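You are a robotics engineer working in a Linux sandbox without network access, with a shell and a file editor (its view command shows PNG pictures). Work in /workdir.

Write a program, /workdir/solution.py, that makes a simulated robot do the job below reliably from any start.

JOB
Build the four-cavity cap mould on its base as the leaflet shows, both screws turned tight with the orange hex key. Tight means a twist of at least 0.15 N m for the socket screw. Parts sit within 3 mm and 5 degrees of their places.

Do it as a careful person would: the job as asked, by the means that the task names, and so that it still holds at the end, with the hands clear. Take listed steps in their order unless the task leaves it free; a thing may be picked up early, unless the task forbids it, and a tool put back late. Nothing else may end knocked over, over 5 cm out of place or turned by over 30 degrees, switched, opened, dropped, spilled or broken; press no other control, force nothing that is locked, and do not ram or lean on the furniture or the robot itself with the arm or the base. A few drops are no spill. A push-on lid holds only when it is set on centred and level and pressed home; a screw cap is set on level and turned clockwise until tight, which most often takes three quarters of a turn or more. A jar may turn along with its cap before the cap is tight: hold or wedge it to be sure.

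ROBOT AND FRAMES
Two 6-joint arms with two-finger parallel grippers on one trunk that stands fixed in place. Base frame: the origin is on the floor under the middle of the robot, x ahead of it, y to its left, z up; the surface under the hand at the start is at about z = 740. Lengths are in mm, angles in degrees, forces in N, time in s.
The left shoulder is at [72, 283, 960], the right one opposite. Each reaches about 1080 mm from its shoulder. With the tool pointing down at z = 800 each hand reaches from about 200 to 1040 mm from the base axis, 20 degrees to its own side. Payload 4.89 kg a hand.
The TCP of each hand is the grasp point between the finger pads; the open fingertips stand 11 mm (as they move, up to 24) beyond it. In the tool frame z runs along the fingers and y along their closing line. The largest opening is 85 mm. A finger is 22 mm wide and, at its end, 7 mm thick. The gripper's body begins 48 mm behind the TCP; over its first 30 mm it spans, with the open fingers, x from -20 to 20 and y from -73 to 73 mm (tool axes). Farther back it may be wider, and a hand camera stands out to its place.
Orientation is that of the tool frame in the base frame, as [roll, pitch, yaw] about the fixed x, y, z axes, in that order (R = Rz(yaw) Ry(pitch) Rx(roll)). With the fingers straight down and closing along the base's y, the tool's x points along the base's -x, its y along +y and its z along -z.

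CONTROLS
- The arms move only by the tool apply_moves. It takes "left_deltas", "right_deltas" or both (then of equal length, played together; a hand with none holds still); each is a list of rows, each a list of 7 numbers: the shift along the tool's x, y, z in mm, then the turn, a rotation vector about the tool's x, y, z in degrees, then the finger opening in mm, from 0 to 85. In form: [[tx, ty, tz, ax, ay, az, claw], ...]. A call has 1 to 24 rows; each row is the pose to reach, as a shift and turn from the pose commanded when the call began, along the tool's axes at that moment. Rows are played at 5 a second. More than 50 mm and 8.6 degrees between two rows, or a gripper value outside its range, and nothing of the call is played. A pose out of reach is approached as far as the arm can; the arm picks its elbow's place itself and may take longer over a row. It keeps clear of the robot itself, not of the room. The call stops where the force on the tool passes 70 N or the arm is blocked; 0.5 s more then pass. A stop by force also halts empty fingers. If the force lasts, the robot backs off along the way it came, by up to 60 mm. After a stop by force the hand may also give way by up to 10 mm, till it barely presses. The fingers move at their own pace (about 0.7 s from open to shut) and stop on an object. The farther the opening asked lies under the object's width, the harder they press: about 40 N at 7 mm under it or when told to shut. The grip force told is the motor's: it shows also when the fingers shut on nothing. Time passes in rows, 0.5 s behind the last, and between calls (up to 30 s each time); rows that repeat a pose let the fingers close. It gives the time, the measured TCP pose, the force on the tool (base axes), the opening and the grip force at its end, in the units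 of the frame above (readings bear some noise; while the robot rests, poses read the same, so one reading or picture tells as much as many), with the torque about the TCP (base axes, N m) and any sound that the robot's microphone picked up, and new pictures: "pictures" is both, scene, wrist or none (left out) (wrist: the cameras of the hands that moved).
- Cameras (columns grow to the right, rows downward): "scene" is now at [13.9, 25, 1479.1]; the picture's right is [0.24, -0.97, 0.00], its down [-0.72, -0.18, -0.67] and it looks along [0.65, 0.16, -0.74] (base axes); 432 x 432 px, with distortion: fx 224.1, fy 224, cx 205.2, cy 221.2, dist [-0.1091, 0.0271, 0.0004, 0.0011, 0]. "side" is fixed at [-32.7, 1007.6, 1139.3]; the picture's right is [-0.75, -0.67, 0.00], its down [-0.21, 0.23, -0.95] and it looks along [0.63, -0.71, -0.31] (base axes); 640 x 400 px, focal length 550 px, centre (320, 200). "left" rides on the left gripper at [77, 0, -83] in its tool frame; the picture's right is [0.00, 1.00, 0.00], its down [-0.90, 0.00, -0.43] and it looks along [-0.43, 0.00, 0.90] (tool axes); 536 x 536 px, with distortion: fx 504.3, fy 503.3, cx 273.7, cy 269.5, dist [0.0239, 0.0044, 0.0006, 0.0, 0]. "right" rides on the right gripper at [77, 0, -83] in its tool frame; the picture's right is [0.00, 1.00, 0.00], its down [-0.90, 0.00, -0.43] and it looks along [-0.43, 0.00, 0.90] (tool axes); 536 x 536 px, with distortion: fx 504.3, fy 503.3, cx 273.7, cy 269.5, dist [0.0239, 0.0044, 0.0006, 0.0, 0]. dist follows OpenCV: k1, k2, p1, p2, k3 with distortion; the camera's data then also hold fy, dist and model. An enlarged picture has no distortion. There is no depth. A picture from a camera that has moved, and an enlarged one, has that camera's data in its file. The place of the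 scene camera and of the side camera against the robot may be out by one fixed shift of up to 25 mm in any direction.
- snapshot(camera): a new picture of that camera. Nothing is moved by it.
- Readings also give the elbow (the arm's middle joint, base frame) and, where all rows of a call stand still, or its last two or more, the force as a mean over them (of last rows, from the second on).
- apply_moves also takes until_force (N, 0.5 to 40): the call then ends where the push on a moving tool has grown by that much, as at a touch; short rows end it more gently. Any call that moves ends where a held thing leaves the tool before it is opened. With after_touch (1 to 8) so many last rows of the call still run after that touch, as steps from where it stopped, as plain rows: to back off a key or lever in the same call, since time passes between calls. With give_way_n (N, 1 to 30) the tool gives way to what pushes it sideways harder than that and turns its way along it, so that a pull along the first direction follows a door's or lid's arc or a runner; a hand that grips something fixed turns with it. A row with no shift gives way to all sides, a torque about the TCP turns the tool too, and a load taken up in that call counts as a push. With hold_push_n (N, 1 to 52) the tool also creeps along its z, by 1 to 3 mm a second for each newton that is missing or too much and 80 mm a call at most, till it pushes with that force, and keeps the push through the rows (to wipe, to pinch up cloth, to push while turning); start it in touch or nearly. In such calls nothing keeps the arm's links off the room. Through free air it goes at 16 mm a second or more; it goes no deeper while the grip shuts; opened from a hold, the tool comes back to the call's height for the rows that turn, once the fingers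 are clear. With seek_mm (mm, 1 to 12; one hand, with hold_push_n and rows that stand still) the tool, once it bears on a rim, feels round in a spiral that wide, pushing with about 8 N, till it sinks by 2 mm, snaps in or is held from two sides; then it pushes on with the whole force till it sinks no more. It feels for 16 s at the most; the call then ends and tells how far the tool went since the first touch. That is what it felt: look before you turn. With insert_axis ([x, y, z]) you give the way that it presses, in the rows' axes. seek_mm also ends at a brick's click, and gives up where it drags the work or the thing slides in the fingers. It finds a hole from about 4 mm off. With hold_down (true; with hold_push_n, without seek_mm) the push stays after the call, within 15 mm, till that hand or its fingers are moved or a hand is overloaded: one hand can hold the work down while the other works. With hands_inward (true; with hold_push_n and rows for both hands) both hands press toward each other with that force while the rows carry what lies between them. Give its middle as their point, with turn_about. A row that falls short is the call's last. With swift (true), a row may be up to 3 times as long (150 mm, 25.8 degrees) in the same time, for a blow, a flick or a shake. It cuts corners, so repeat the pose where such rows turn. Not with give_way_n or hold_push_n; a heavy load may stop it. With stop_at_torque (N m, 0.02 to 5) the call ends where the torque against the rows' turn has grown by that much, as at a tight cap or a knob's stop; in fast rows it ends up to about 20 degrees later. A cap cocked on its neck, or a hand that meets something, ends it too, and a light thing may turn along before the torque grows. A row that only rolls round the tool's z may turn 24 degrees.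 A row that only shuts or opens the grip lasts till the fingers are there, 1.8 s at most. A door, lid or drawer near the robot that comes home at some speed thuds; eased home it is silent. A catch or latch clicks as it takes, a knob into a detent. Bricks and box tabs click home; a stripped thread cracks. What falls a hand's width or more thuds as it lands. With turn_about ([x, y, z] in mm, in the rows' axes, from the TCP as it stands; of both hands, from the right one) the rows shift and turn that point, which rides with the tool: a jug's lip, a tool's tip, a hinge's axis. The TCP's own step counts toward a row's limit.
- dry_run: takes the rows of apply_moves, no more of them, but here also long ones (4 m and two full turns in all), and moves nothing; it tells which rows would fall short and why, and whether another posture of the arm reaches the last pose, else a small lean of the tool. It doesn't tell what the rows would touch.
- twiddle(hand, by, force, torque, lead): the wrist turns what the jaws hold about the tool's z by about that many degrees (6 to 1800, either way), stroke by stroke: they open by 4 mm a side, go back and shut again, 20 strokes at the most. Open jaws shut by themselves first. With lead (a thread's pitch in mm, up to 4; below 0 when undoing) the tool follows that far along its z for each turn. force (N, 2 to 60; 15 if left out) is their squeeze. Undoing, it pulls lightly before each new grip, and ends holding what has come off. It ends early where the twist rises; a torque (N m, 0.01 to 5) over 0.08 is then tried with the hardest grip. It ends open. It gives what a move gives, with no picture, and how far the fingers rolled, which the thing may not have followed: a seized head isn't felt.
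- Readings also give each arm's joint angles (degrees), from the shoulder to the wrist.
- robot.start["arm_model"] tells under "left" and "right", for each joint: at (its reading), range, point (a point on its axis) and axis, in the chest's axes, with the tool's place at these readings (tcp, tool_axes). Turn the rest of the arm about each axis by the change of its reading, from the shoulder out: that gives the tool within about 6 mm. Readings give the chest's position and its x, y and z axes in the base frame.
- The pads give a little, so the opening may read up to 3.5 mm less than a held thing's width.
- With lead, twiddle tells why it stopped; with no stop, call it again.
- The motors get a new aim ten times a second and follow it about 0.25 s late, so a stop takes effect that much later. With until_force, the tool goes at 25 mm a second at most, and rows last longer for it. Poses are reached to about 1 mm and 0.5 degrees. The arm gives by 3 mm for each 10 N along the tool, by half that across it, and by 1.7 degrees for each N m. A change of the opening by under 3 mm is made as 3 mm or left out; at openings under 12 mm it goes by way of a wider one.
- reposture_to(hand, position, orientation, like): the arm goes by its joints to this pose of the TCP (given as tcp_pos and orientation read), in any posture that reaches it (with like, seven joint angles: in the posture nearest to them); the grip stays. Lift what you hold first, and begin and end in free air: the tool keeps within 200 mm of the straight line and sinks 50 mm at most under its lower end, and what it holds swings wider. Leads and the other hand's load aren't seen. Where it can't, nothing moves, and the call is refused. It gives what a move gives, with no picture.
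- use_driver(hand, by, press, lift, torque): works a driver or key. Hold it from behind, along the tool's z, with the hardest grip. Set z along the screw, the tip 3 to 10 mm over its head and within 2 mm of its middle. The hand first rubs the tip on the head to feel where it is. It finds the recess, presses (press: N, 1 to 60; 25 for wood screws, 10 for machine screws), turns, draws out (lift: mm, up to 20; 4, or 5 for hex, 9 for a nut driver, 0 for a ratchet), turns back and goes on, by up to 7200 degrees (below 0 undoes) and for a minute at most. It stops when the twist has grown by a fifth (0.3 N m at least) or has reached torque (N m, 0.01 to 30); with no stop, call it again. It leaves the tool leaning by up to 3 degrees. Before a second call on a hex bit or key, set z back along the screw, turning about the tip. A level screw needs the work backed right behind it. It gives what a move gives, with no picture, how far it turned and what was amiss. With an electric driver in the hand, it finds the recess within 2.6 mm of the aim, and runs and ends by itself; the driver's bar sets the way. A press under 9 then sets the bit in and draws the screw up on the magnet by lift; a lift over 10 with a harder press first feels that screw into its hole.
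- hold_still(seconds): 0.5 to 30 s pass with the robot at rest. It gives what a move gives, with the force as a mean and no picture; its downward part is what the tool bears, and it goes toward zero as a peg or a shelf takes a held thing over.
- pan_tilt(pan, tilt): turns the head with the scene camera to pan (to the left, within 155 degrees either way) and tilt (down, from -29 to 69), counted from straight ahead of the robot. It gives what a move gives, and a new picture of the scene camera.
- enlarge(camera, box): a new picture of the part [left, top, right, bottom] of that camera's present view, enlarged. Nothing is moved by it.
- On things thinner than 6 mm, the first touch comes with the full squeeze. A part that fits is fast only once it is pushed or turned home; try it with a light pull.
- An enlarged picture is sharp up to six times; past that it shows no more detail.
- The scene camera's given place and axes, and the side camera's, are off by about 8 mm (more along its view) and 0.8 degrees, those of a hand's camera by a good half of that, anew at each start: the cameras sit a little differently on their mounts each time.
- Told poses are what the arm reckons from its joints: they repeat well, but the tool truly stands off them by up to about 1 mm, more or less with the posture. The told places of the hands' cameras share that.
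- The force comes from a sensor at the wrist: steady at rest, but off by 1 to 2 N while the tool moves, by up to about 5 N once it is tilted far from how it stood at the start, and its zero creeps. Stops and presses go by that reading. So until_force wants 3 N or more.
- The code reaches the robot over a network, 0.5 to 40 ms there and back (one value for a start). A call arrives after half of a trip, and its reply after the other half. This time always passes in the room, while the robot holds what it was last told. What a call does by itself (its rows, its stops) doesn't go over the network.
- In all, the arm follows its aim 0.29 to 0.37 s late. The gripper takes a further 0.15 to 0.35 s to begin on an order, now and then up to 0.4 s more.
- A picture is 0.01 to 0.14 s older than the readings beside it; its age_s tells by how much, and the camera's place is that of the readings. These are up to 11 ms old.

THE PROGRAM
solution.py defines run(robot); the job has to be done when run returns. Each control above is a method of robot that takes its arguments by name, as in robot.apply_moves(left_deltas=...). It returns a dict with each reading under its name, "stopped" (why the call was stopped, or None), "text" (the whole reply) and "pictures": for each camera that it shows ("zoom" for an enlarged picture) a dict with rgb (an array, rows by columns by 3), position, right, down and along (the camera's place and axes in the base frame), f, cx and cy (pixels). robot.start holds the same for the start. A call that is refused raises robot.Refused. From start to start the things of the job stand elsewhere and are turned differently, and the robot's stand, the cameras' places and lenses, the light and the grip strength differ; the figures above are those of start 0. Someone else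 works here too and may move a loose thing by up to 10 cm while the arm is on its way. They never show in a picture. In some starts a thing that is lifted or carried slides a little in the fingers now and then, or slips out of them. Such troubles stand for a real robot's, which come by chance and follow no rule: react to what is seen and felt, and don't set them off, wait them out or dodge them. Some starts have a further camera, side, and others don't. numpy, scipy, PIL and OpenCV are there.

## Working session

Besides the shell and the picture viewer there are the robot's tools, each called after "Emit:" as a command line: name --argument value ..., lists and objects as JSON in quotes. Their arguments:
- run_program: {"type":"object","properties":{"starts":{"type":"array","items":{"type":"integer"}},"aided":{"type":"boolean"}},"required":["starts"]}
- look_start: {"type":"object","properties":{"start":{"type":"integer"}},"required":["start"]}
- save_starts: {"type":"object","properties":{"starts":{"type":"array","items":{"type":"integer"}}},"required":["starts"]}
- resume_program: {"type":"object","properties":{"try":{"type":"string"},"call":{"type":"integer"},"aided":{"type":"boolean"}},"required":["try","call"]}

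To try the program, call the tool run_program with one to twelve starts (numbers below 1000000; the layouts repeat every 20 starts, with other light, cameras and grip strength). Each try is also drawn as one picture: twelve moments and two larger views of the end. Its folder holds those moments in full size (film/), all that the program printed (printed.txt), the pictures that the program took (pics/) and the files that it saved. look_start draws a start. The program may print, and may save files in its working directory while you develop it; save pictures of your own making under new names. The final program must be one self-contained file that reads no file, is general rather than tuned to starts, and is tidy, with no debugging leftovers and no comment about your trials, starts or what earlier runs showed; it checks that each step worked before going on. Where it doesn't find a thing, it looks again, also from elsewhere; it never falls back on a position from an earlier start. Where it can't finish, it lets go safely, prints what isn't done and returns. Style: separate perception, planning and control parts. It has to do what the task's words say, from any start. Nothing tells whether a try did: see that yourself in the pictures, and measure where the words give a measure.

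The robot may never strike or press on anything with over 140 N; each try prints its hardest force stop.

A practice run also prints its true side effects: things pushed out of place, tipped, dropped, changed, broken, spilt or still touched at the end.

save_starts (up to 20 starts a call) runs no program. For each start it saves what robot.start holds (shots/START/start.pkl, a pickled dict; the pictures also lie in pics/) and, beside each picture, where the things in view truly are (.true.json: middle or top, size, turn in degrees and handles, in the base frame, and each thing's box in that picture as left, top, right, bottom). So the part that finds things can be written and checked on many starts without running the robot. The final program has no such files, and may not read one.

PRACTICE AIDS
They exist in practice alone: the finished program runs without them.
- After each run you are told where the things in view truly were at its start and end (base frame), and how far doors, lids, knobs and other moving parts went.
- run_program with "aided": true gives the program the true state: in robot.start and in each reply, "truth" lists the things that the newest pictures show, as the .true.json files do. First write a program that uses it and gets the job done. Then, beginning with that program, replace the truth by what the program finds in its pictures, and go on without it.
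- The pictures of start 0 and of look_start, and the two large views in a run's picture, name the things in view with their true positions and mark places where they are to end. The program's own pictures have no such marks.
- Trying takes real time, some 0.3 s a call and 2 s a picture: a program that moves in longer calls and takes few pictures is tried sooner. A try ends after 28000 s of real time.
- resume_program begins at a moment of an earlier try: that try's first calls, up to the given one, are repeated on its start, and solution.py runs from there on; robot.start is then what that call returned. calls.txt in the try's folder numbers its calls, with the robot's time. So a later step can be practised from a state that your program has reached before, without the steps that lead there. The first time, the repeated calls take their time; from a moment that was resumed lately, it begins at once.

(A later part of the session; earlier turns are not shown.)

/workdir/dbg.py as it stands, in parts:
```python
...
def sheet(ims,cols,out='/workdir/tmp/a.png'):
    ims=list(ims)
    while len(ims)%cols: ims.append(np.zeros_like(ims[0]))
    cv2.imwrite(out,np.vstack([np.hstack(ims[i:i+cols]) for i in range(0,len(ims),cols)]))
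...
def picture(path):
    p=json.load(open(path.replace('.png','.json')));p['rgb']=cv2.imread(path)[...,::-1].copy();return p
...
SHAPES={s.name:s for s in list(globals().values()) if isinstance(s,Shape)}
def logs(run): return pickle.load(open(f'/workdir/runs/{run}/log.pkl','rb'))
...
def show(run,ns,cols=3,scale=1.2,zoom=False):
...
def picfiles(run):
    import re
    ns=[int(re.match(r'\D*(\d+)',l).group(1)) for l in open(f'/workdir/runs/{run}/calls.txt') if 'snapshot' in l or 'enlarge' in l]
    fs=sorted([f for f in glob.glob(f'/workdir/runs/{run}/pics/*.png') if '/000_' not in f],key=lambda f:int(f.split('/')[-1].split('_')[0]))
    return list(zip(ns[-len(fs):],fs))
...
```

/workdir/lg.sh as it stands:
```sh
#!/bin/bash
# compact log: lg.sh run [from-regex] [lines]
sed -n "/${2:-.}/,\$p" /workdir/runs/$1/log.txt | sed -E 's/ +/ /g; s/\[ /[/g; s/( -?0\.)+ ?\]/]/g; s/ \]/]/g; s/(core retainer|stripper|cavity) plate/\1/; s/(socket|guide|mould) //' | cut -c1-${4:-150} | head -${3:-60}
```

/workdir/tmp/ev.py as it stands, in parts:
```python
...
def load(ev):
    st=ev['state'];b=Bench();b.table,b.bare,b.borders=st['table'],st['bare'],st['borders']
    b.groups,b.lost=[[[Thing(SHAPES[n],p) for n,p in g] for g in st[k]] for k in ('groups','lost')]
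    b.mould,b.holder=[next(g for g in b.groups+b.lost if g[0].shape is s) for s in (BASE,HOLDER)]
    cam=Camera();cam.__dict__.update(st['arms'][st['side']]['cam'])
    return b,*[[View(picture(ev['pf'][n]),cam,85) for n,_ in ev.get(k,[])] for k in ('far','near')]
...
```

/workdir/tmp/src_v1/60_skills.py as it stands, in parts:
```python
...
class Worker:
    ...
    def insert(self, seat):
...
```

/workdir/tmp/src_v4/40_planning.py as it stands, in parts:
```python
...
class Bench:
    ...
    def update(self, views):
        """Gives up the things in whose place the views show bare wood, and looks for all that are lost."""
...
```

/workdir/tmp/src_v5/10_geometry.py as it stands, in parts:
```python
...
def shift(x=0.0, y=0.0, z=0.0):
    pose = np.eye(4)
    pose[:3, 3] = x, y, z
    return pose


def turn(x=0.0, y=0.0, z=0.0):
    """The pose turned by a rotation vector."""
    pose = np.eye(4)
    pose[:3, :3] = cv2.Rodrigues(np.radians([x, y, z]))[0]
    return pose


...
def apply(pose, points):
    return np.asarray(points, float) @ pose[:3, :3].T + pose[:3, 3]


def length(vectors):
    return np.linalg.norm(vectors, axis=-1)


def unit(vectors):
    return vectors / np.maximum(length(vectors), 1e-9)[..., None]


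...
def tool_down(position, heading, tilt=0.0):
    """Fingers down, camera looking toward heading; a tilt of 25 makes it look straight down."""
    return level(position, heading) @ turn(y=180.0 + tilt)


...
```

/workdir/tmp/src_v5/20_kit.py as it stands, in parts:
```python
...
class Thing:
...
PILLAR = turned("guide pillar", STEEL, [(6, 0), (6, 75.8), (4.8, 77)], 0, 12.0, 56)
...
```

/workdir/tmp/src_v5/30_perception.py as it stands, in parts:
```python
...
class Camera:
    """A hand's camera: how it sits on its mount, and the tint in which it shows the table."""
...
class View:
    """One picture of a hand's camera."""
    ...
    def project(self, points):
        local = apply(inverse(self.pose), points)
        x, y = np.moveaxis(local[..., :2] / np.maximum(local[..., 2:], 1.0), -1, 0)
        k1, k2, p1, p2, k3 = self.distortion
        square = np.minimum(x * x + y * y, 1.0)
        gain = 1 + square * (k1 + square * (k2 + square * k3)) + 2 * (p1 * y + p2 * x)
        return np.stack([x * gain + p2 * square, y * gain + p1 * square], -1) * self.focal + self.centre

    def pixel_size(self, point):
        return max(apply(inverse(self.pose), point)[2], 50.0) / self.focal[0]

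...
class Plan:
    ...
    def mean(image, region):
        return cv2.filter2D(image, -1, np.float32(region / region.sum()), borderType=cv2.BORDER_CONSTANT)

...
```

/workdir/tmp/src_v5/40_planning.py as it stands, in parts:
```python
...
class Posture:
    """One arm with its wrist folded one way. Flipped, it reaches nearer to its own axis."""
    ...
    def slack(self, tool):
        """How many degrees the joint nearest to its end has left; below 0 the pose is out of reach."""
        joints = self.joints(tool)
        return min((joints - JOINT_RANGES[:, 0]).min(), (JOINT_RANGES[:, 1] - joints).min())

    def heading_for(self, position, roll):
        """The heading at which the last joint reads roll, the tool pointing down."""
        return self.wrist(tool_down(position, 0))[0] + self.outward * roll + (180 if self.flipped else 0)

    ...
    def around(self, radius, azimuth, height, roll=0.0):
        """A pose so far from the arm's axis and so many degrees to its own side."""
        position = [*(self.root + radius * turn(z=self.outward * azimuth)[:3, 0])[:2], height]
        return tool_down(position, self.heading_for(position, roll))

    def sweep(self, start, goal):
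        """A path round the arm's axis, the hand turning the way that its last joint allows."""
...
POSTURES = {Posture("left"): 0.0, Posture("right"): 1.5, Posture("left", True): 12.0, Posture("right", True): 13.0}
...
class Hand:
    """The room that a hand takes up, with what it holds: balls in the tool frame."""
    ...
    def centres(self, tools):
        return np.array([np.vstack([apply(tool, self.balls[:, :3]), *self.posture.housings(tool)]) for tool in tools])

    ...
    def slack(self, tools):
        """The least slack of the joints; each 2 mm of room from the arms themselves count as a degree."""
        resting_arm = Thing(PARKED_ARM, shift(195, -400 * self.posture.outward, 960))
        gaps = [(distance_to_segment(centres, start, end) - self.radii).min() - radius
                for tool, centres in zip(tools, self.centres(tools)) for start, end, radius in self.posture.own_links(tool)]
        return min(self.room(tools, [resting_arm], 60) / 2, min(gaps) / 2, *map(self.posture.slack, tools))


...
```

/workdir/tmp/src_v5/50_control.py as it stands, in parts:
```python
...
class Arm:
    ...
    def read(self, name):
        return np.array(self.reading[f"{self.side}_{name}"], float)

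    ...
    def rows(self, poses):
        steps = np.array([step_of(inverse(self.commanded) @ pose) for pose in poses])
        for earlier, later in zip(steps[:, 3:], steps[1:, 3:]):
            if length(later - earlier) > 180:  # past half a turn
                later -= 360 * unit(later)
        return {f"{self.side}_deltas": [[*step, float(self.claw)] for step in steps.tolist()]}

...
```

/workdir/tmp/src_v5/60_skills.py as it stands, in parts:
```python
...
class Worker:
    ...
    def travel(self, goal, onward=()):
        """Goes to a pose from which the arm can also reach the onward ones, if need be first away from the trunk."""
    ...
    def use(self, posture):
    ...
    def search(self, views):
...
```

View /workdir/tmp/a.png

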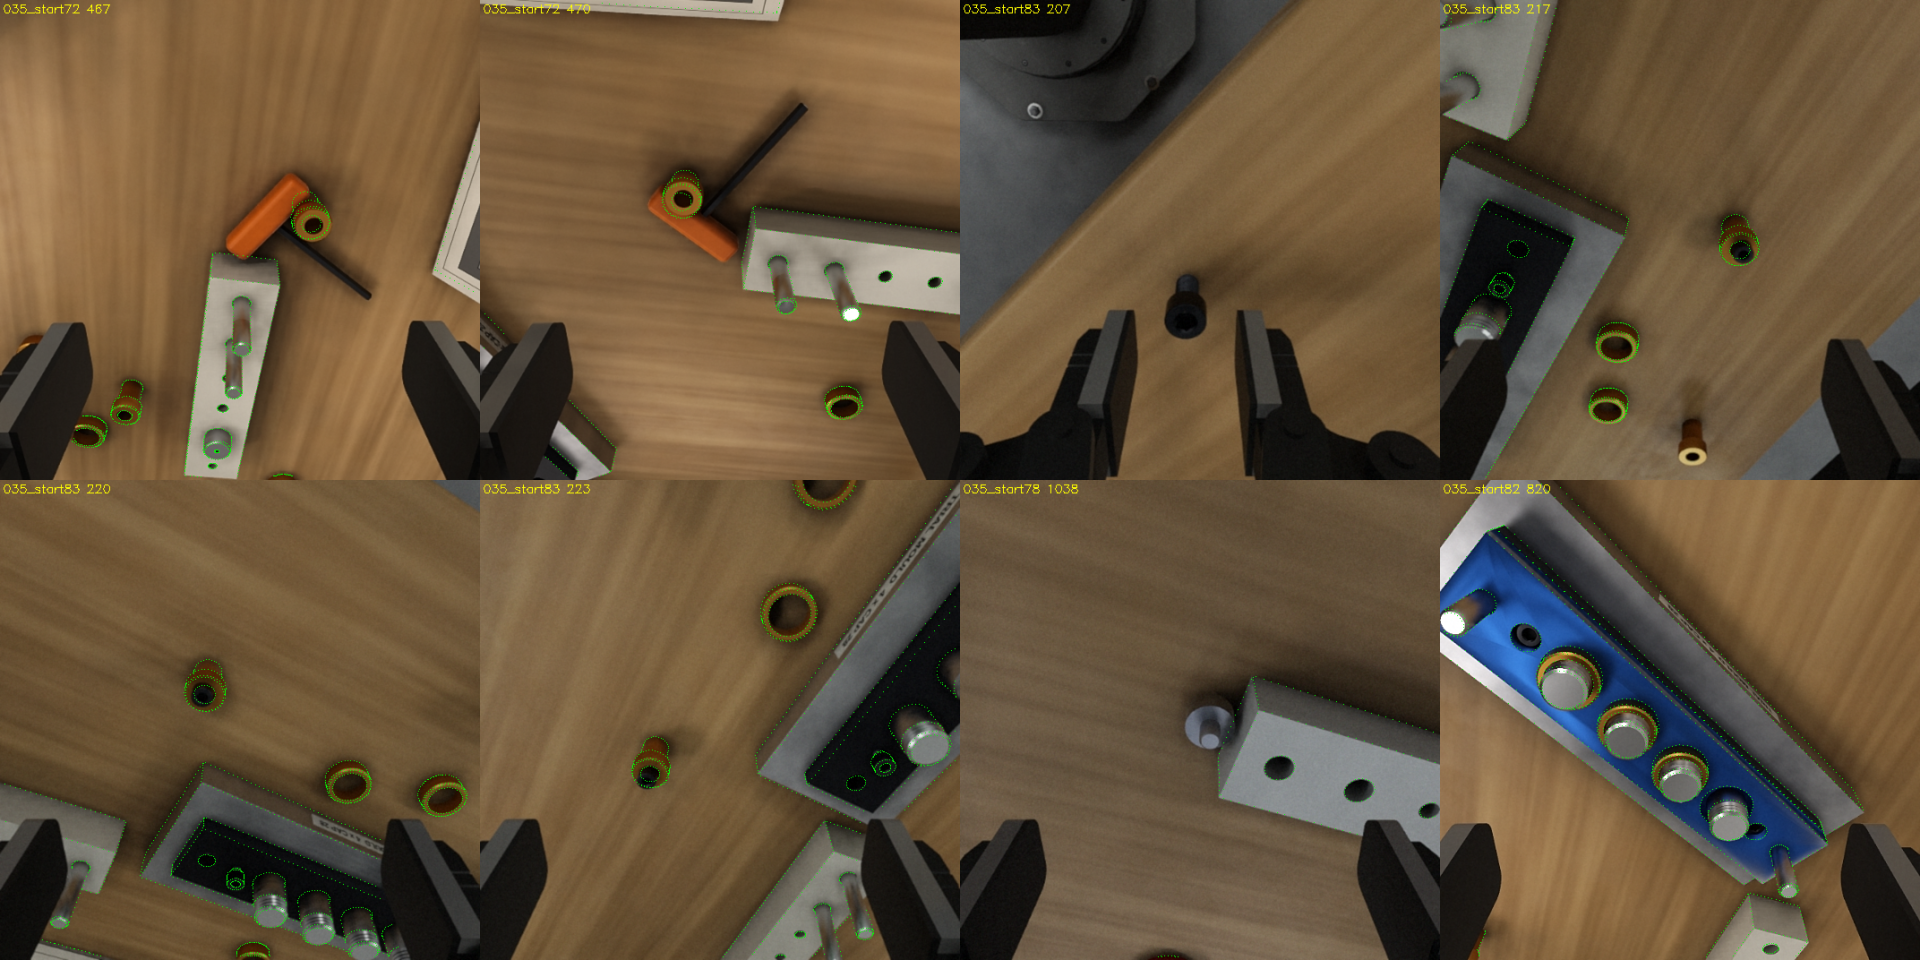

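```bash
cd /workdir && ./lg.sh 035_start81 'DROP 1[12]' 50 120 | grep -v "own \|refit\|trim core\|^#"; cat > tmp/body.py <<'EOF'
import re
def main():
    rng=np.random.default_rng(1);out=[]
    w.bench.groups=[];w.bench.lost=[]
    for P in [list(POSTURES)[int(w.robot.start['left_tcp_pos'][0]*10)%1+i] for i in (0,2,1,3)]:
        w.use(P);arm=w.arm
        w.travel(P.around(380,-15,1080))
        for i in range(130):
            pos=np.array([120,rng.uniform(-380,380),rng.uniform(760,880)])
            lean=unit(np.r_[rng.normal(size=2),0])*rng.choice([0,0,12,24,40])
            goal=shift(*pos)@turn(*lean)@tool_down([0,0,0],P.heading_for(pos+[100,0,0],rng.uniform(-140,140)))
            line=[shift(x)@goal for x in range(300,-1,-20)]
            ok=[P.slack(t)>1 for t in line]
            if not ok[0]: continue
            line=line[:(ok+[False]).index(False)]
            sw=P.sweep(arm.commanded,line[0]);sw=sw[::-1-len(sw)//7][::-1]
            path=sw+line[1:]
            t=w.robot._r.dry_run(**arm.rows(path))['text']
            m=re.search(r'\(row (\d+): ([^;]*); short by ([\d.]+) mm',t)
            out.append((P.side,P.flipped,path,len(sw),m and m.groups()))
        w.use(Posture(P.side))
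    pickle.dump(out,open('body.pkl','wb'))
main()
EOF
echo '{"script":"body.py","step":0}' > cfg.json
```

```text
DROP 11 pillar call 695 at [496.7, 222.2, 930.6]
 ! 695 
the pillar slipped out of the fingers; trying again
 720 examine pillar 0.48 [616.6 299.42 748.15] [626.31 265.94 746.] 90.45
 732 closer 0.58 0.62 [626.18 266.56 745.53] 89.31
 744 examine stripper ring 0.88 [340.6 99.42 748.15] [337.53 98.78 746.56] 0.27
 756 closer 0.92 0.69 [337.36 98.9 746.43] 0.04
 772 examine stripper ring 0.87 [272.6 175.42 748.15] [266.07 178.02 745.36] 0.09
 784 closer 0.92 0.69 [266.11 178.19 745.3] 0.03
 784 grasp left False 0 7 1.23
 791 trim pillar 0.69/75 [0.43 0.22 0. 0.16 -0.24]
 793 trim pillar 0.73/75 [-0.25 -0.05 0. -0.03 0.12]
 ! 796 stopped in row 3 (left hand): the held thing left the tool; the commanded pose is now the measured one
the pillar slipped out of the fingers; trying again
 821 examine pillar 0.57 [517.06 -31.96 818.15] [516.41 -31.4 783.73] 0.66
 833 closer 0.68 0.60 [516.39 -30.83 783.84] 0.18
 845 examine stripper ring 0.89 [565.06 220.04 748.15] [566.34 225. 746.92] 0.34
 857 closer 0.92 0.69 [566.31 224.98 746.59] 0.11
 869 examine stripper ring 0.89 [345.06 100.04 748.15] [337.56 98.86 746.55] 0.21
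 881 closer 0.91 0.68 [337.51 98.88 746.28] 0.07
 881 grasp left False 0 7 1.27
 893 hold pillar 0.70/103 [0.18 -0.03 0.07 -0.36 -0.57] 0.72/103 [-0.92 0.11 1.44 -0.28 -0.1]
 898 touch -0.18 [0.5 0.5 1.4] [0.2 0.37]
 901 trim pillar 0.71/73 [0.12 -0.4]
 901 grasp left False 9 12 13.28
 914 hold pillar 0.61/103 [0. 0.31 0.05 -0.68 1.56] 0.58/103 [-0.81 0.41 0.69 -0.72 -0.08]
 919 grasp left False 0 7 1.17
 931 hold pillar 0.63/103 [0.51 -0.07 0.09 -0.02 -0.45] 0.66/103 [-0.77 0.08 1.69 0.05 0.09]
 936 touch 18.82 [0.6 0.2 0.8] [-0.3 -0.29]
 937 hold pillar 0.57/83 [0.14 -0.03 0.05 0.31 0.19] 0.69/79 [-3.8 0.53 4.29 -0.09 -1.92]
 939 touch 13.89 [-0.1 -0.3 1.1] [0.4 -0.63]
```

Emit:
run_program --starts '[79]'

```text
start 79: the program ran to its end; ended at 286 s after 1181 calls; force stops 0; side effects: none; picture: runs/036_start79/film.png
truly, at the start (base frame, mm): mould base middle [566.0, 296.0, 752.0], turned -176.0 degrees; core retainer plate middle [453.0, 571.0, 746.0], turned 90.0 degrees; stripper plate middle [552.0, 548.0, 746.0], turned -83.0 degrees; cavity plate middle [755.0, 538.0, 753.0], turned 42.0 degrees; core middle [574.0, 77.0, 764.0], turned 163.0 degrees; stripper ring middle [600.0, -133.0, 746.0], turned -179.0 degrees; core middle [686.0, 164.0, 764.0], turned -126.0 degrees; stripper ring middle [446.0, 129.0, 746.0], turned -55.0 degrees; core middle [524.0, -31.0, 764.0], turned -32.0 degrees; stripper ring middle [392.0, -244.0, 746.0], turned -159.0 degrees; core middle [467.0, 64.0, 764.0], turned -141.0 degrees; stripper ring middle [383.0, 122.0, 746.0], turned -175.0 degrees; guide pillar middle [673.0, -3.0, 783.0], turned -90.0 degrees; guide bush middle [413.0, 68.0, 756.0], turned -99.0 degrees; guide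 pillar middle [673.0, -43.0, 783.0], turned -90.0 degrees; guide bush middle [392.0, 188.0, 756.0], turned -128.0 degrees
truly, at the end (base frame, mm): mould base middle [566.0, 296.0, 752.0], turned -176.0 degrees; core retainer plate middle [453.0, 571.0, 746.0], turned 90.0 degrees; stripper plate middle [552.0, 548.0, 746.0], turned -83.0 degrees; cavity plate middle [755.0, 538.0, 753.0], turned 42.0 degrees; core middle [574.0, 77.0, 764.0], turned 163.0 degrees; stripper ring middle [600.0, -133.0, 746.0], turned -179.0 degrees; core middle [686.0, 164.0, 764.0], turned -126.0 degrees; stripper ring middle [446.0, 129.0, 746.0], turned -55.0 degrees; core middle [524.0, -31.0, 764.0], turned -32.0 degrees; stripper ring middle [392.0, -244.0, 746.0], turned -159.0 degrees; core middle [467.0, 64.0, 764.0], turned -141.0 degrees; stripper ring middle [383.0, 122.0, 746.0], turned -175.0 degrees; guide pillar middle [673.0, -3.0, 783.0], turned -90.0 degrees; guide bush middle [413.0, 68.0, 756.0], turned -99.0 degrees; guide pillar middle [673.0, -43.0, 783.0], turned -90.0 degrees; guide bush middle [392.0, 188.0, 756.0], turned -128.0 degrees
the left arm has no clear way; trying again
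the left arm has no clear way; trying again
the left arm has no clear way; trying again
the left arm has no clear way; trying again
the left arm has no clear way; trying again
the left arm has no clear way; trying again
the left arm has no clear way; trying again
Stopped: the left arm has no clear way. Not done: script | seeks 0 | real 781 s
```

```bash
cd /workdir && sed -i 's/        w.travel(P.around(380,-15,1080))/        w.travel(P.around(380,-15,1000 if P.flipped else 1080)) if not P.flipped else 0/; s/        w.use(Posture(P.side))/        pickle.dump(out,open("body.pkl","wb"));w.use(Posture(P.side))/' tmp/body.py; ./lg.sh 035_start81 ' 939 ' 30 120 | grep -v "own \|refit\|trim core\|^#"; python3 -c "
from dbg import *
ns=[k for k,v,_ in logs('035_start81') if v[0]=='hold' and k>890][:10]
sheet(show('035_start81',ns,0,.7,True),5)"
```

```text
 939 touch 13.89 [-0.1 -0.3 1.1] [0.4 -0.63]
 940 hold pillar 0.62/79 [1.08 -0.05 0.18 0.25 -0.85] 0.68/80 [0.63 0.05 0.29 0.03 -4.89]
 941 touch 13.26 [0.4 -0.1 -0.3] [0.23 0.93]
 942 hold pillar 0.66/79 [0.01 0.02 0.04 0.12 -0.92] 0.68/79 [-0.73 0.13 0.47 -0.21 -3.91]
 943 touch 12.56 [-0.1 -0.4 -0.1] [0.39 1.44]
 944 hold pillar 0.66/79 [-0.09 0.03 0.02 0.03 -0.67] 0.69/79 [-0.42 0.07 0.04 -0.23 -3.]
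 945 seek -5.71 [-0.17 -1.12]
 946 touch -5.70 [0.7 0.2 0.8] [-0.17 -1.02]
 947 hold pillar 0.63/69 [-1.14 0.15 -0.08 -0.04 -0.25] 0.65/69 [-1.09 0.09 -0.42 -0.39 -1.38]
the pillar stopped -5.7 mm from its level; trying again
 952 hold pillar 0.70/103 [0.1 -0.03 0. 0.1 0.98] 0.70/103 [0.46 -0.12 -0.48 0.03 0.88]
 957 touch 26.27 [0.3 0.2 1.1] [0.38 0.26]
 958 hold pillar 0.61/87 [-0.09 0.02 0. -0.26 -0.2] 0.64/82 [-4.42 0.09 2.8 -0.27 -10.83]
 959 touch 26.16 [0.6 -0.1 1.2] [0.53 0.03]
 960 hold pillar 0.60/87 [-0.09 0. -0.02 0.11 -0.08] 0.66/87 [1.45 -0.23 -1.74 0.44 0.21]
 961 seek 24.08 [1.37 -2.84]
 962 touch 24.08 [0.3 0.1 1.3] [1.37 -3.24]
 963 hold pillar 0.41/85 [-0.3 -0.08 0. -0.52 0.72] 0.69/85 [-0.43 -0.11 -2.98 -0.34 3.35]
 965 touch 27.52 [0.6 0.4 1.] [-0.45 0.28]
 966 hold pillar 0.67/87 [0. 0.02 0.01 -0.07 0.06] 0.65/87 [0.52 -0.06 -0.44 0.15 0.81]
 967 touch 27.51 [0.4 0.1 1.2] [-0.35 0.16]
 968 hold pillar 0.69/87 [-0.01 -0.05 0.01 -0.18 -0.03] 0.66/87 [0.61 -0.12 -0.57 0.04 0.66]
 969 seek 26.01 [-0.05 -0.24]
 970 touch 25.92 [0.4 -0.7 1.5] [-0.05 -0.64]
 971 hold pillar 0.65/87 [-1.9 0.17 -0.25 0.19 0.17] 0.68/87 [-0.32 -0.01 -1.99 0.13 0.46]
 972 seek 23.78 [-2.33 -7.19]
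```

View /workdir/tmp/a.png

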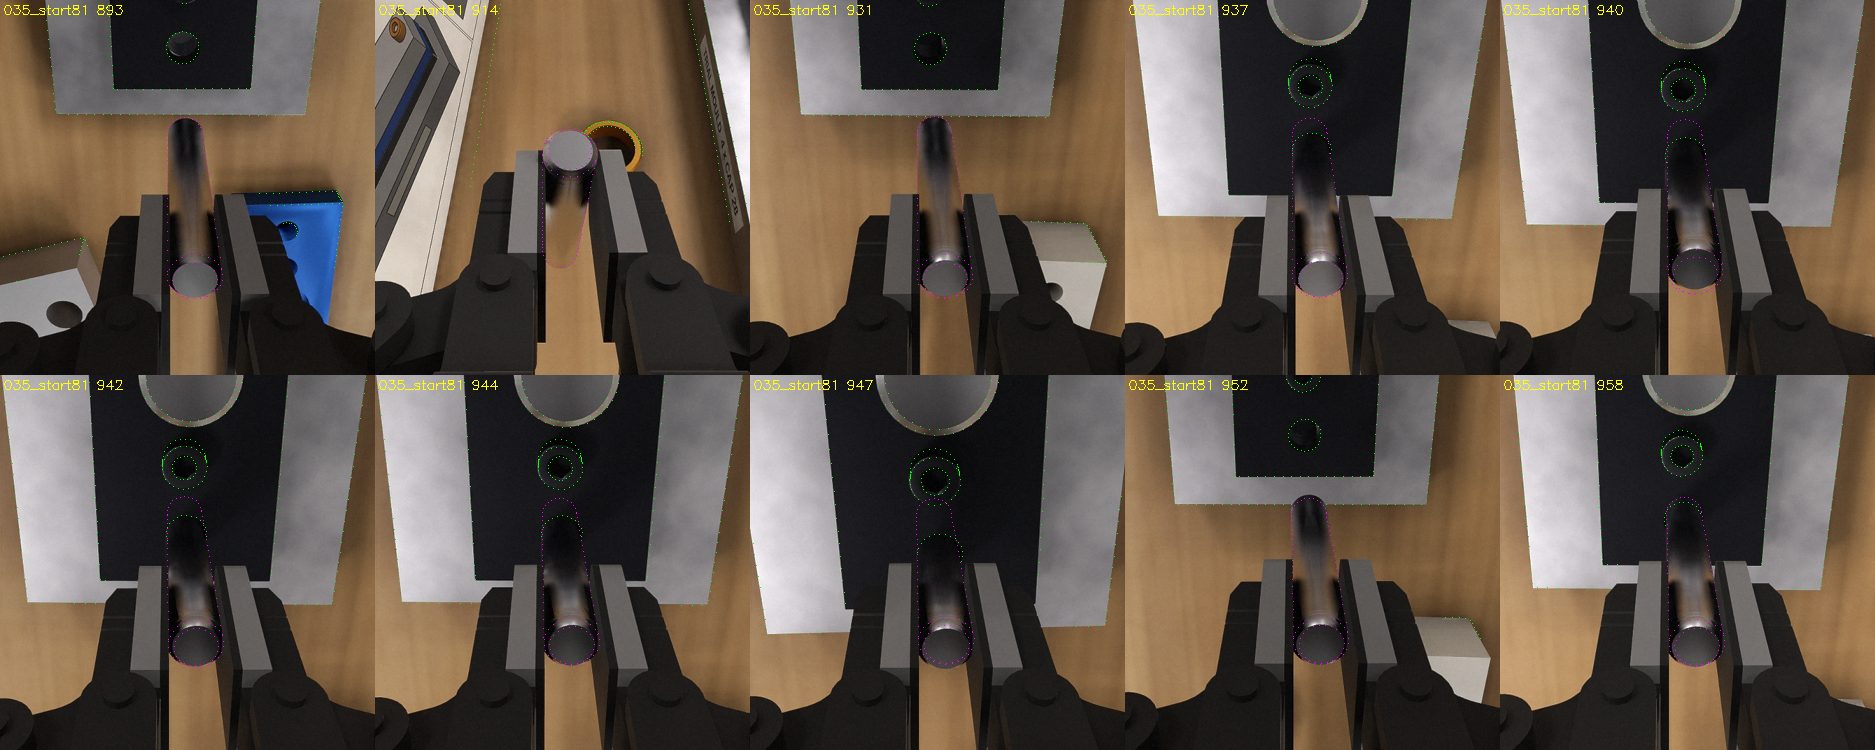

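Emit:
run_program --starts '[79]'

```text
start 79: the program ran to its end; ended at 72 s after 432 calls; force stops 0; side effects: none; picture: runs/037_start79/film.png
truly, at the start (base frame, mm): mould base middle [566.0, 296.0, 752.0], turned -176.0 degrees; core retainer plate middle [453.0, 571.0, 746.0], turned 90.0 degrees; stripper plate middle [552.0, 548.0, 746.0], turned -83.0 degrees; cavity plate middle [755.0, 538.0, 753.0], turned 42.0 degrees; core middle [574.0, 77.0, 764.0], turned 163.0 degrees; stripper ring middle [600.0, -133.0, 746.0], turned -179.0 degrees; core middle [686.0, 164.0, 764.0], turned -126.0 degrees; stripper ring middle [446.0, 129.0, 746.0], turned -55.0 degrees; core middle [524.0, -31.0, 764.0], turned -32.0 degrees; stripper ring middle [392.0, -244.0, 746.0], turned -159.0 degrees; core middle [467.0, 64.0, 764.0], turned -141.0 degrees; stripper ring middle [383.0, 122.0, 746.0], turned -175.0 degrees; guide pillar middle [673.0, -3.0, 783.0], turned -90.0 degrees; guide bush middle [413.0, 68.0, 756.0], turned -99.0 degrees; guide pillar middle [673.0, -43.0, 783.0], turned -90.0 degrees; guide bush middle [392.0, 188.0, 756.0], turned -128.0 degrees
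truly, at the end (base frame, mm): mould base middle [566.0, 296.0, 752.0], turned -176.0 degrees; core retainer plate middle [453.0, 571.0, 746.0], turned 90.0 degrees; stripper plate middle [552.0, 548.0, 746.0], turned -83.0 degrees; cavity plate middle [755.0, 538.0, 753.0], turned 42.0 degrees; core middle [574.0, 77.0, 764.0], turned 163.0 degrees; stripper ring middle [600.0, -133.0, 746.0], turned -179.0 degrees; core middle [686.0, 164.0, 764.0], turned -126.0 degrees; stripper ring middle [446.0, 129.0, 746.0], turned -55.0 degrees; core middle [524.0, -31.0, 764.0], turned -32.0 degrees; stripper ring middle [392.0, -244.0, 746.0], turned -159.0 degrees; core middle [467.0, 64.0, 764.0], turned -141.0 degrees; stripper ring middle [383.0, 122.0, 746.0], turned -175.0 degrees; guide pillar middle [673.0, -3.0, 783.0], turned -90.0 degrees; guide bush middle [413.0, 68.0, 756.0], turned -99.0 degrees; guide pillar middle [673.0, -43.0, 783.0], turned -90.0 degrees; guide bush middle [392.0, 188.0, 756.0], turned -128.0 degrees
The mould is built. | seeks 0 | real 260 s
```

```bash
cd /workdir && grep -n -A6 "if seat.proud" tmp/src_v4/60_skills.py; cat > tmp/fb.py <<'EOF'
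import sys; sys.path.insert(0,'/workdir')
from dbg import *
from collections import Counter
D=pickle.load(open('/workdir/runs/037_start79/body.pkl','rb'))
print(Counter((d[0],d[1],d[4] and d[4][1]) for d in D))
rows=[]
for side,fl,path,n,m in D:
    if m and 'body' in m[1] and int(m[0])>n:
        P=Posture(side,fl);t=shift(float(m[2]))@path[int(m[0])-1];H=Hand(P,85);c=H.centres([t])[0]
        g=c[:,0]-H.radii;g[(c[:,2]<850)|(abs(c[:,1])>330)]=999;i=g.argmin()
        rows.append((round(g[i]),side[0],int(fl),i-len(c),*c[i].round().astype(int).tolist()))
for r in sorted(rows,key=lambda r:r[6])[::3]: print(*r,end=' | ')
EOF
python3 tmp/fb.py; python3 -c "
from dbg import *
ims=[]
for run,a,b in [('035_start81',720,733),('035_start74',635,648)]:
    ims+=[cv2.resize(cv2.imread(f),(480,480)) for k,f in picfiles(run) if a<k<=b and 'zoom' in f]
sheet(ims,4)"
```

```text
385:        if seat.proud:
386-            self.press_home(thing)
387-        self.check_seated(thing)
388-
389-    # ---- the key ----
390-
391-    def sight_key(self):
Counter({('right', False, "the arm would meet the robot's body"): 79, ('left', False, "the arm would meet the robot's body"): 56, ('left', False, 'the arm would meet the other arm'): 52, ('left', True, "the arm would meet the robot's body"): 51, ('right', True, "the arm would meet the robot's body"): 50, ('right', False, None): 30, ('right', True, None): 26, ('left', False, None): 19, ('right', False, 'the arm would meet the other arm'): 15, ('left', True, None): 13, ('left', True, 'the arm would meet the other arm'): 7, ('left', True, 'joint 4 at its end (1 is at the shoulder)'): 4, ('right', True, 'joint 4 at its end (1 is at the shoulder)'): 4, ('right', True, 'the arm would meet the other arm'): 2})
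999 l 1 -140 301 367 744 | 999 r 1 -140 283 -319 810 | 194 l 0 -127 194 327 851 | 140 l 1 -25 140 280 852 | 147 l 1 -87 147 199 853 | 242 l 1 -50 242 274 854 | 141 r 1 -81 141 -296 856 | 150 r 1 -77 150 -221 858 | 290 l 0 -99 290 309 860 | 42 l 1 -8 70 -15 861 | 146 r 1 -13 146 -305 863 | 182 r 1 -8 210 54 864 | 96 r 1 -93 96 -252 866 | 103 l 1 -8 131 199 868 | 97 r 0 -8 125 225 870 | 74 r 1 -103 74 -232 871 | 146 l 1 -73 146 274 874 | 145 l 1 -93 145 207 876 | 183 l 1 -6 221 275 879 | 144 r 0 -135 144 -317 880 | 167 r 1 -93 167 -281 884 | 80 r 0 -97 80 -154 888 | 209 l 1 -93 209 325 892 | 42 r 1 -8 70 36 895 | 138 l 0 -8 166 46 897 | 112 l 0 -8 140 -101 899 | 82 r 0 -8 110 265 904 | 92 r 1 -8 120 80 905 | 133 l 1 -8 161 6 910 | 111 r 1 -8 139 31 917 | 88 l 1 -8 116 36 920 | 141 r 0 -8 169 52 927 | 249 r 0 -8 277 -293 932 | 135 r 1 -5 180 -118 943 | 12 l 0 -2 72 -64 947 | 130 l 1 -3 172 213 953 | 171 r 0 -2 231 -311 957 | 273 r 0 -8 301 -311 961 | 173 l 0 -2 233 315 973 | 73 l 1 -3 115 159 982 | 129 l 0 -2 189 266 985 | 3 r 0 -2 63 -43 989 | 71 r 1 -3 113 -224 991 | 114 r 0 -2 174 -259 995 | 72 r 0 -2 132 -238 1000 | 102 l 0 -2 162 56 1005 | 146 r 1 -3 188 -280 1005 | 128 r 0 -2 188 153 1007 | 62 l 0 -2 122 236 1012 | 101 r 0 -2 161 -7 1013 | 70 r 0 -2 130 -29 1016 | 111 r 0 -2 171 57 1017 | 97 l 0 -2 157 115 1020 | 79 l 0 -2 139 199 1021 | 75 r 0 -2 135 -205 1023 | 78 l 0 -2 138 214 1026 | 95 r 0 -2 155 -257 1027 | 71 r 0 -2 131 -245 1030 | 136 r 0 -2 196 -291 1033 | 30 l 0 -2 90 236 1036 | 87 l 0 -2 147 253 1037 | 73 l 0 -2 133 -11 1038 | 52 l 0 -2 112 242 1040 | 77 l 0 -2 137 107 1042 | 100 l 0 -2 160 204 1044 | 157 r 1 -3 199 -321 1044 | 97 l 0 -2 157 267 1051 | 132 l 1 -3 174 297 1052 | 113 l 0 -2 173 280 1053 | 86 l 0 -2 146 264 1056 | 18 r 0 -2 78 -245 1058 | -81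 r 0 -2 -21 58 1060 | 94 l 0 -2 154 272 1063 | 98 l 0 -2 158 275 1079 | 1 l 0 -2 61 260 1087 | 115 l 1 -3 157 279 1092 | 124 r 0 -2 184 -319 1100 | 44 r 0 -2 104 -283 1112 | 98 l 0 -2 158 316 1121 | 
```

View /workdir/tmp/a.png

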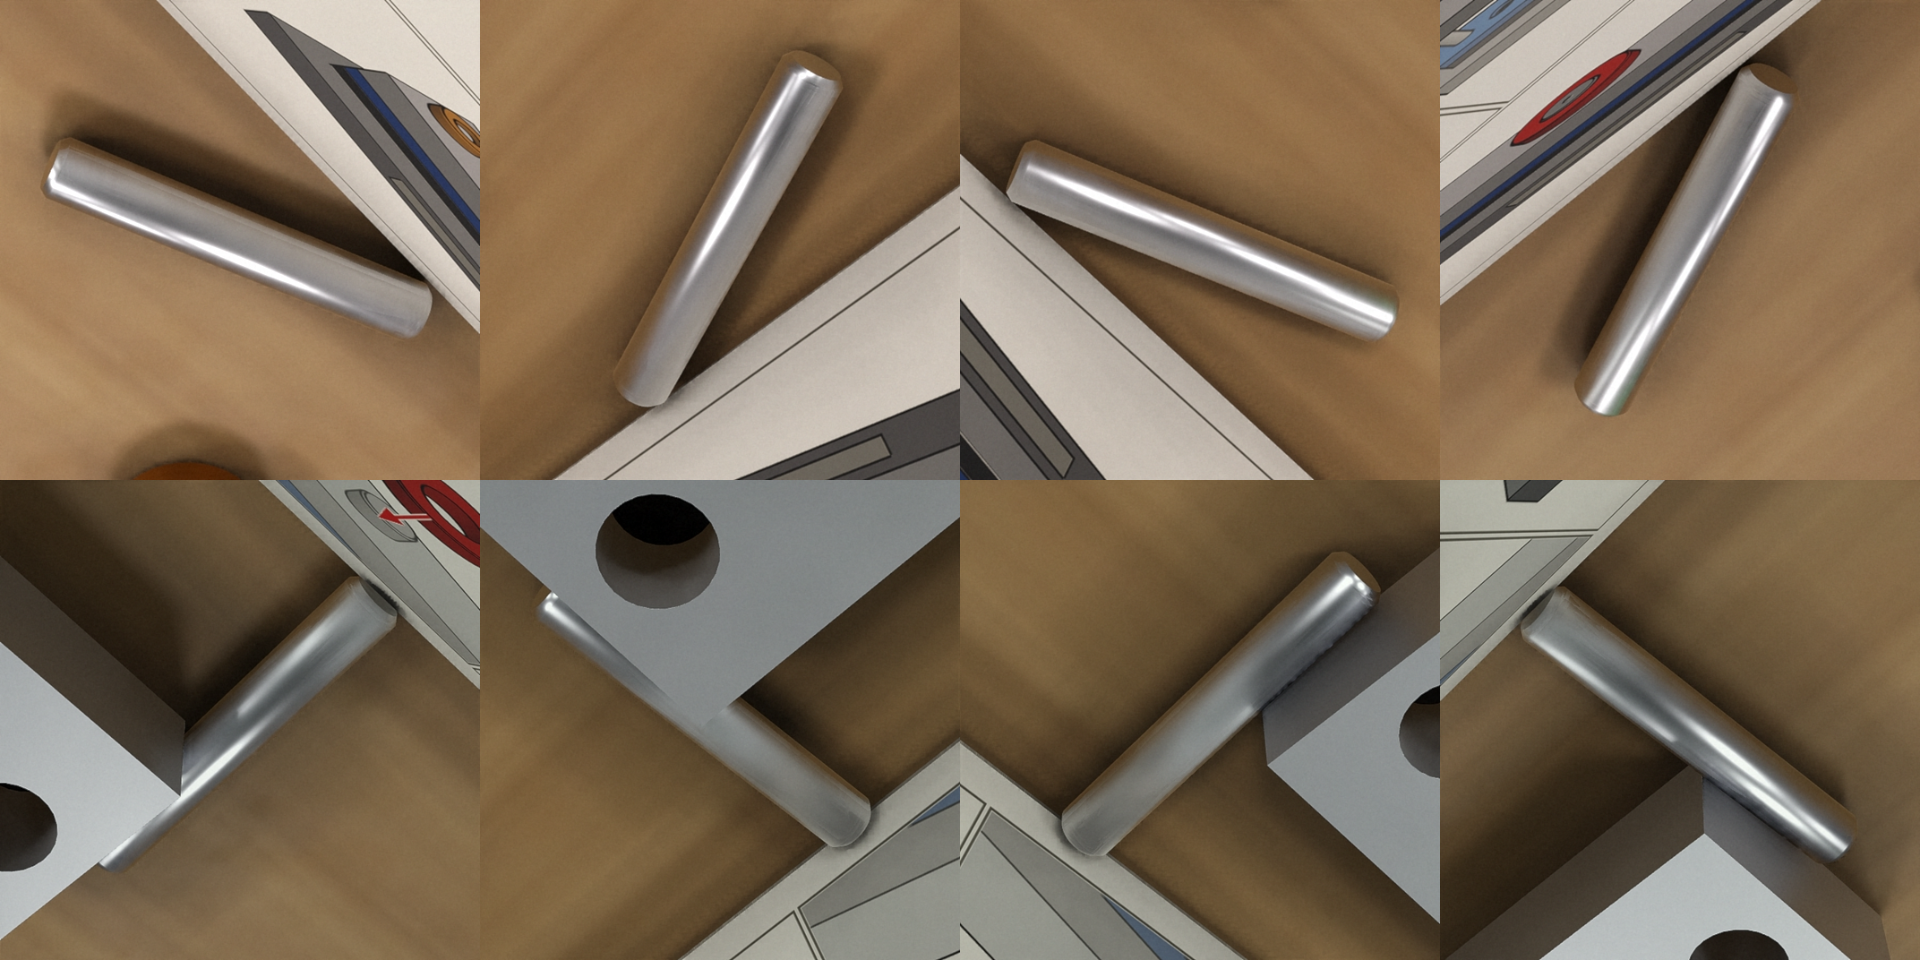

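```bash
cd /workdir && cat > tmp/pe.py <<'EOF'
import sys; sys.path.insert(0,'/workdir')
from dbg import *
import re
rows=[]
for run in ['035_start81','035_start74','035_start77','035_start80']:
    L=logs(run);lines=open(f'/workdir/runs/{run}/log.txt').read().split('\n');done=0
    for i,l in enumerate(lines):
        if ' closer ' in l and 'pillar' in lines[i-1] and float(l.split()[-1])>60 and done<1:
            n=int(l.split()[0]);st=[s for k,v,s in L if k>=n and v[0]!='closer' and v[0]!='examine'][0];s0=[s for k,v,s in L if k==n][0];done+=1
            th=[t for t in (Thing(SHAPES[a],p) for a,p in st['things']) if t.shape is PILLAR and not t.upright][0]
            cam=Camera();cam.__dict__.update(s0['arms'][s0['side']]['cam'])
            vs=[View(picture(f),cam,85) for k,f in picfiles(run) if n-12<k<=n and 'zoom' in f]
            print(run,l);ims=[]
            for z in (77,0):
                for v in (vs*2)[:4]:
                    a,b=v.project(apply(th.pose,[[0,0,z],[0,0,38]]));d=unit(a-b);s=v.pixel_size(th.middle)/0.085
                    M=np.array([[-d[1],d[0]],[-d[0],-d[1]]])*s;M=np.c_[M,np.array([110,90])-M@a]
                    ims.append(cv2.warpAffine(v.rgb[...,::-1],M,(220,220),flags=cv2.INTER_CUBIC))
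            rows+=ims
sheet(rows,8)
EOF
python3 tmp/pe.py; cat > tmp/fb2.py <<'EOF'
import sys; sys.path.insert(0,'/workdir')
from dbg import *
from scipy.optimize import differential_evolution
D=pickle.load(open('/workdir/runs/037_start79/body.pkl','rb'))
C=[];Y=[]
for side,fl,path,n,m in D:
    P=Posture(side,fl);H=Hand(P,85)
    k=int(m[0])-1 if m else len(path)
    if k<n: continue
    C.append(H.centres([path[k-1]])[0]);Y.append(1)
    if m and 'body' in m[1]: C.append(H.centres([path[k]])[0]);Y.append(-1)
C=np.array(C);Y=np.array(Y);R=H.radii
def gap(p):
    b=np.abs(C-[0,0,(p[2]+p[3])/2])-[p[0],p[1],(p[3]-p[2])/2]
    d=length(np.maximum(b,0))+np.minimum(b.max(-1),0)
    d=np.minimum(d,length(C[...,:2])-p[4])
    return (d-R).min(1)
r=differential_evolution(lambda p:np.mean(np.clip(-gap(p)*Y+3,0,25)),[(40,200),(200,450),(700,950),(900,1200),(30,150)],seed=1,maxiter=40,popsize=8)
g=gap(r.x);print(r.x,r.fun,len(Y),np.sort(g[Y>0])[:20].round(),np.sort(g[Y<0])[-40:].round())
EOF
python3 tmp/fb2.py
```

```text
035_start81    732 closer 0.58 0.62 [626.18 266.56 745.53] 89.31
[192.05 450.   950.   900.    30.  ] 5.958432125095222 579 [-73. -63. -52. -49. -41. -35. -34. -32. -29. -24. -21. -21. -20. -19. -17. -16. -15. -15. -14. -13.] [27. 27. 27. 27. 28. 28. 28. 28. 28. 28. 29. 29. 30. 30. 30. 31. 32. 33. 34. 34. 36. 36. 37. 37. 37. 41. 46. 46. 47. 48. 48. 51. 51. 52. 55. 56. 56. 64. 65. 69.]Traceback (most recent call last):
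  File "/workdir/tmp/pe.py", line 10, in <module>
    th=[t for t in (Thing(SHAPES[a],p) for a,p in st['things']) if t.shape is PILLAR and not t.upright][0]
       ~~~~~~~~~~~~~~~~~~~~~~~~~~~~~~~~~~~~~~~~~~~~~~~~~~~~~~~~~~~~~~~~~~~~~~~~~~~~~~~~~~~~~~~~~~~~~~~~^^^
IndexError: list index out of range
```

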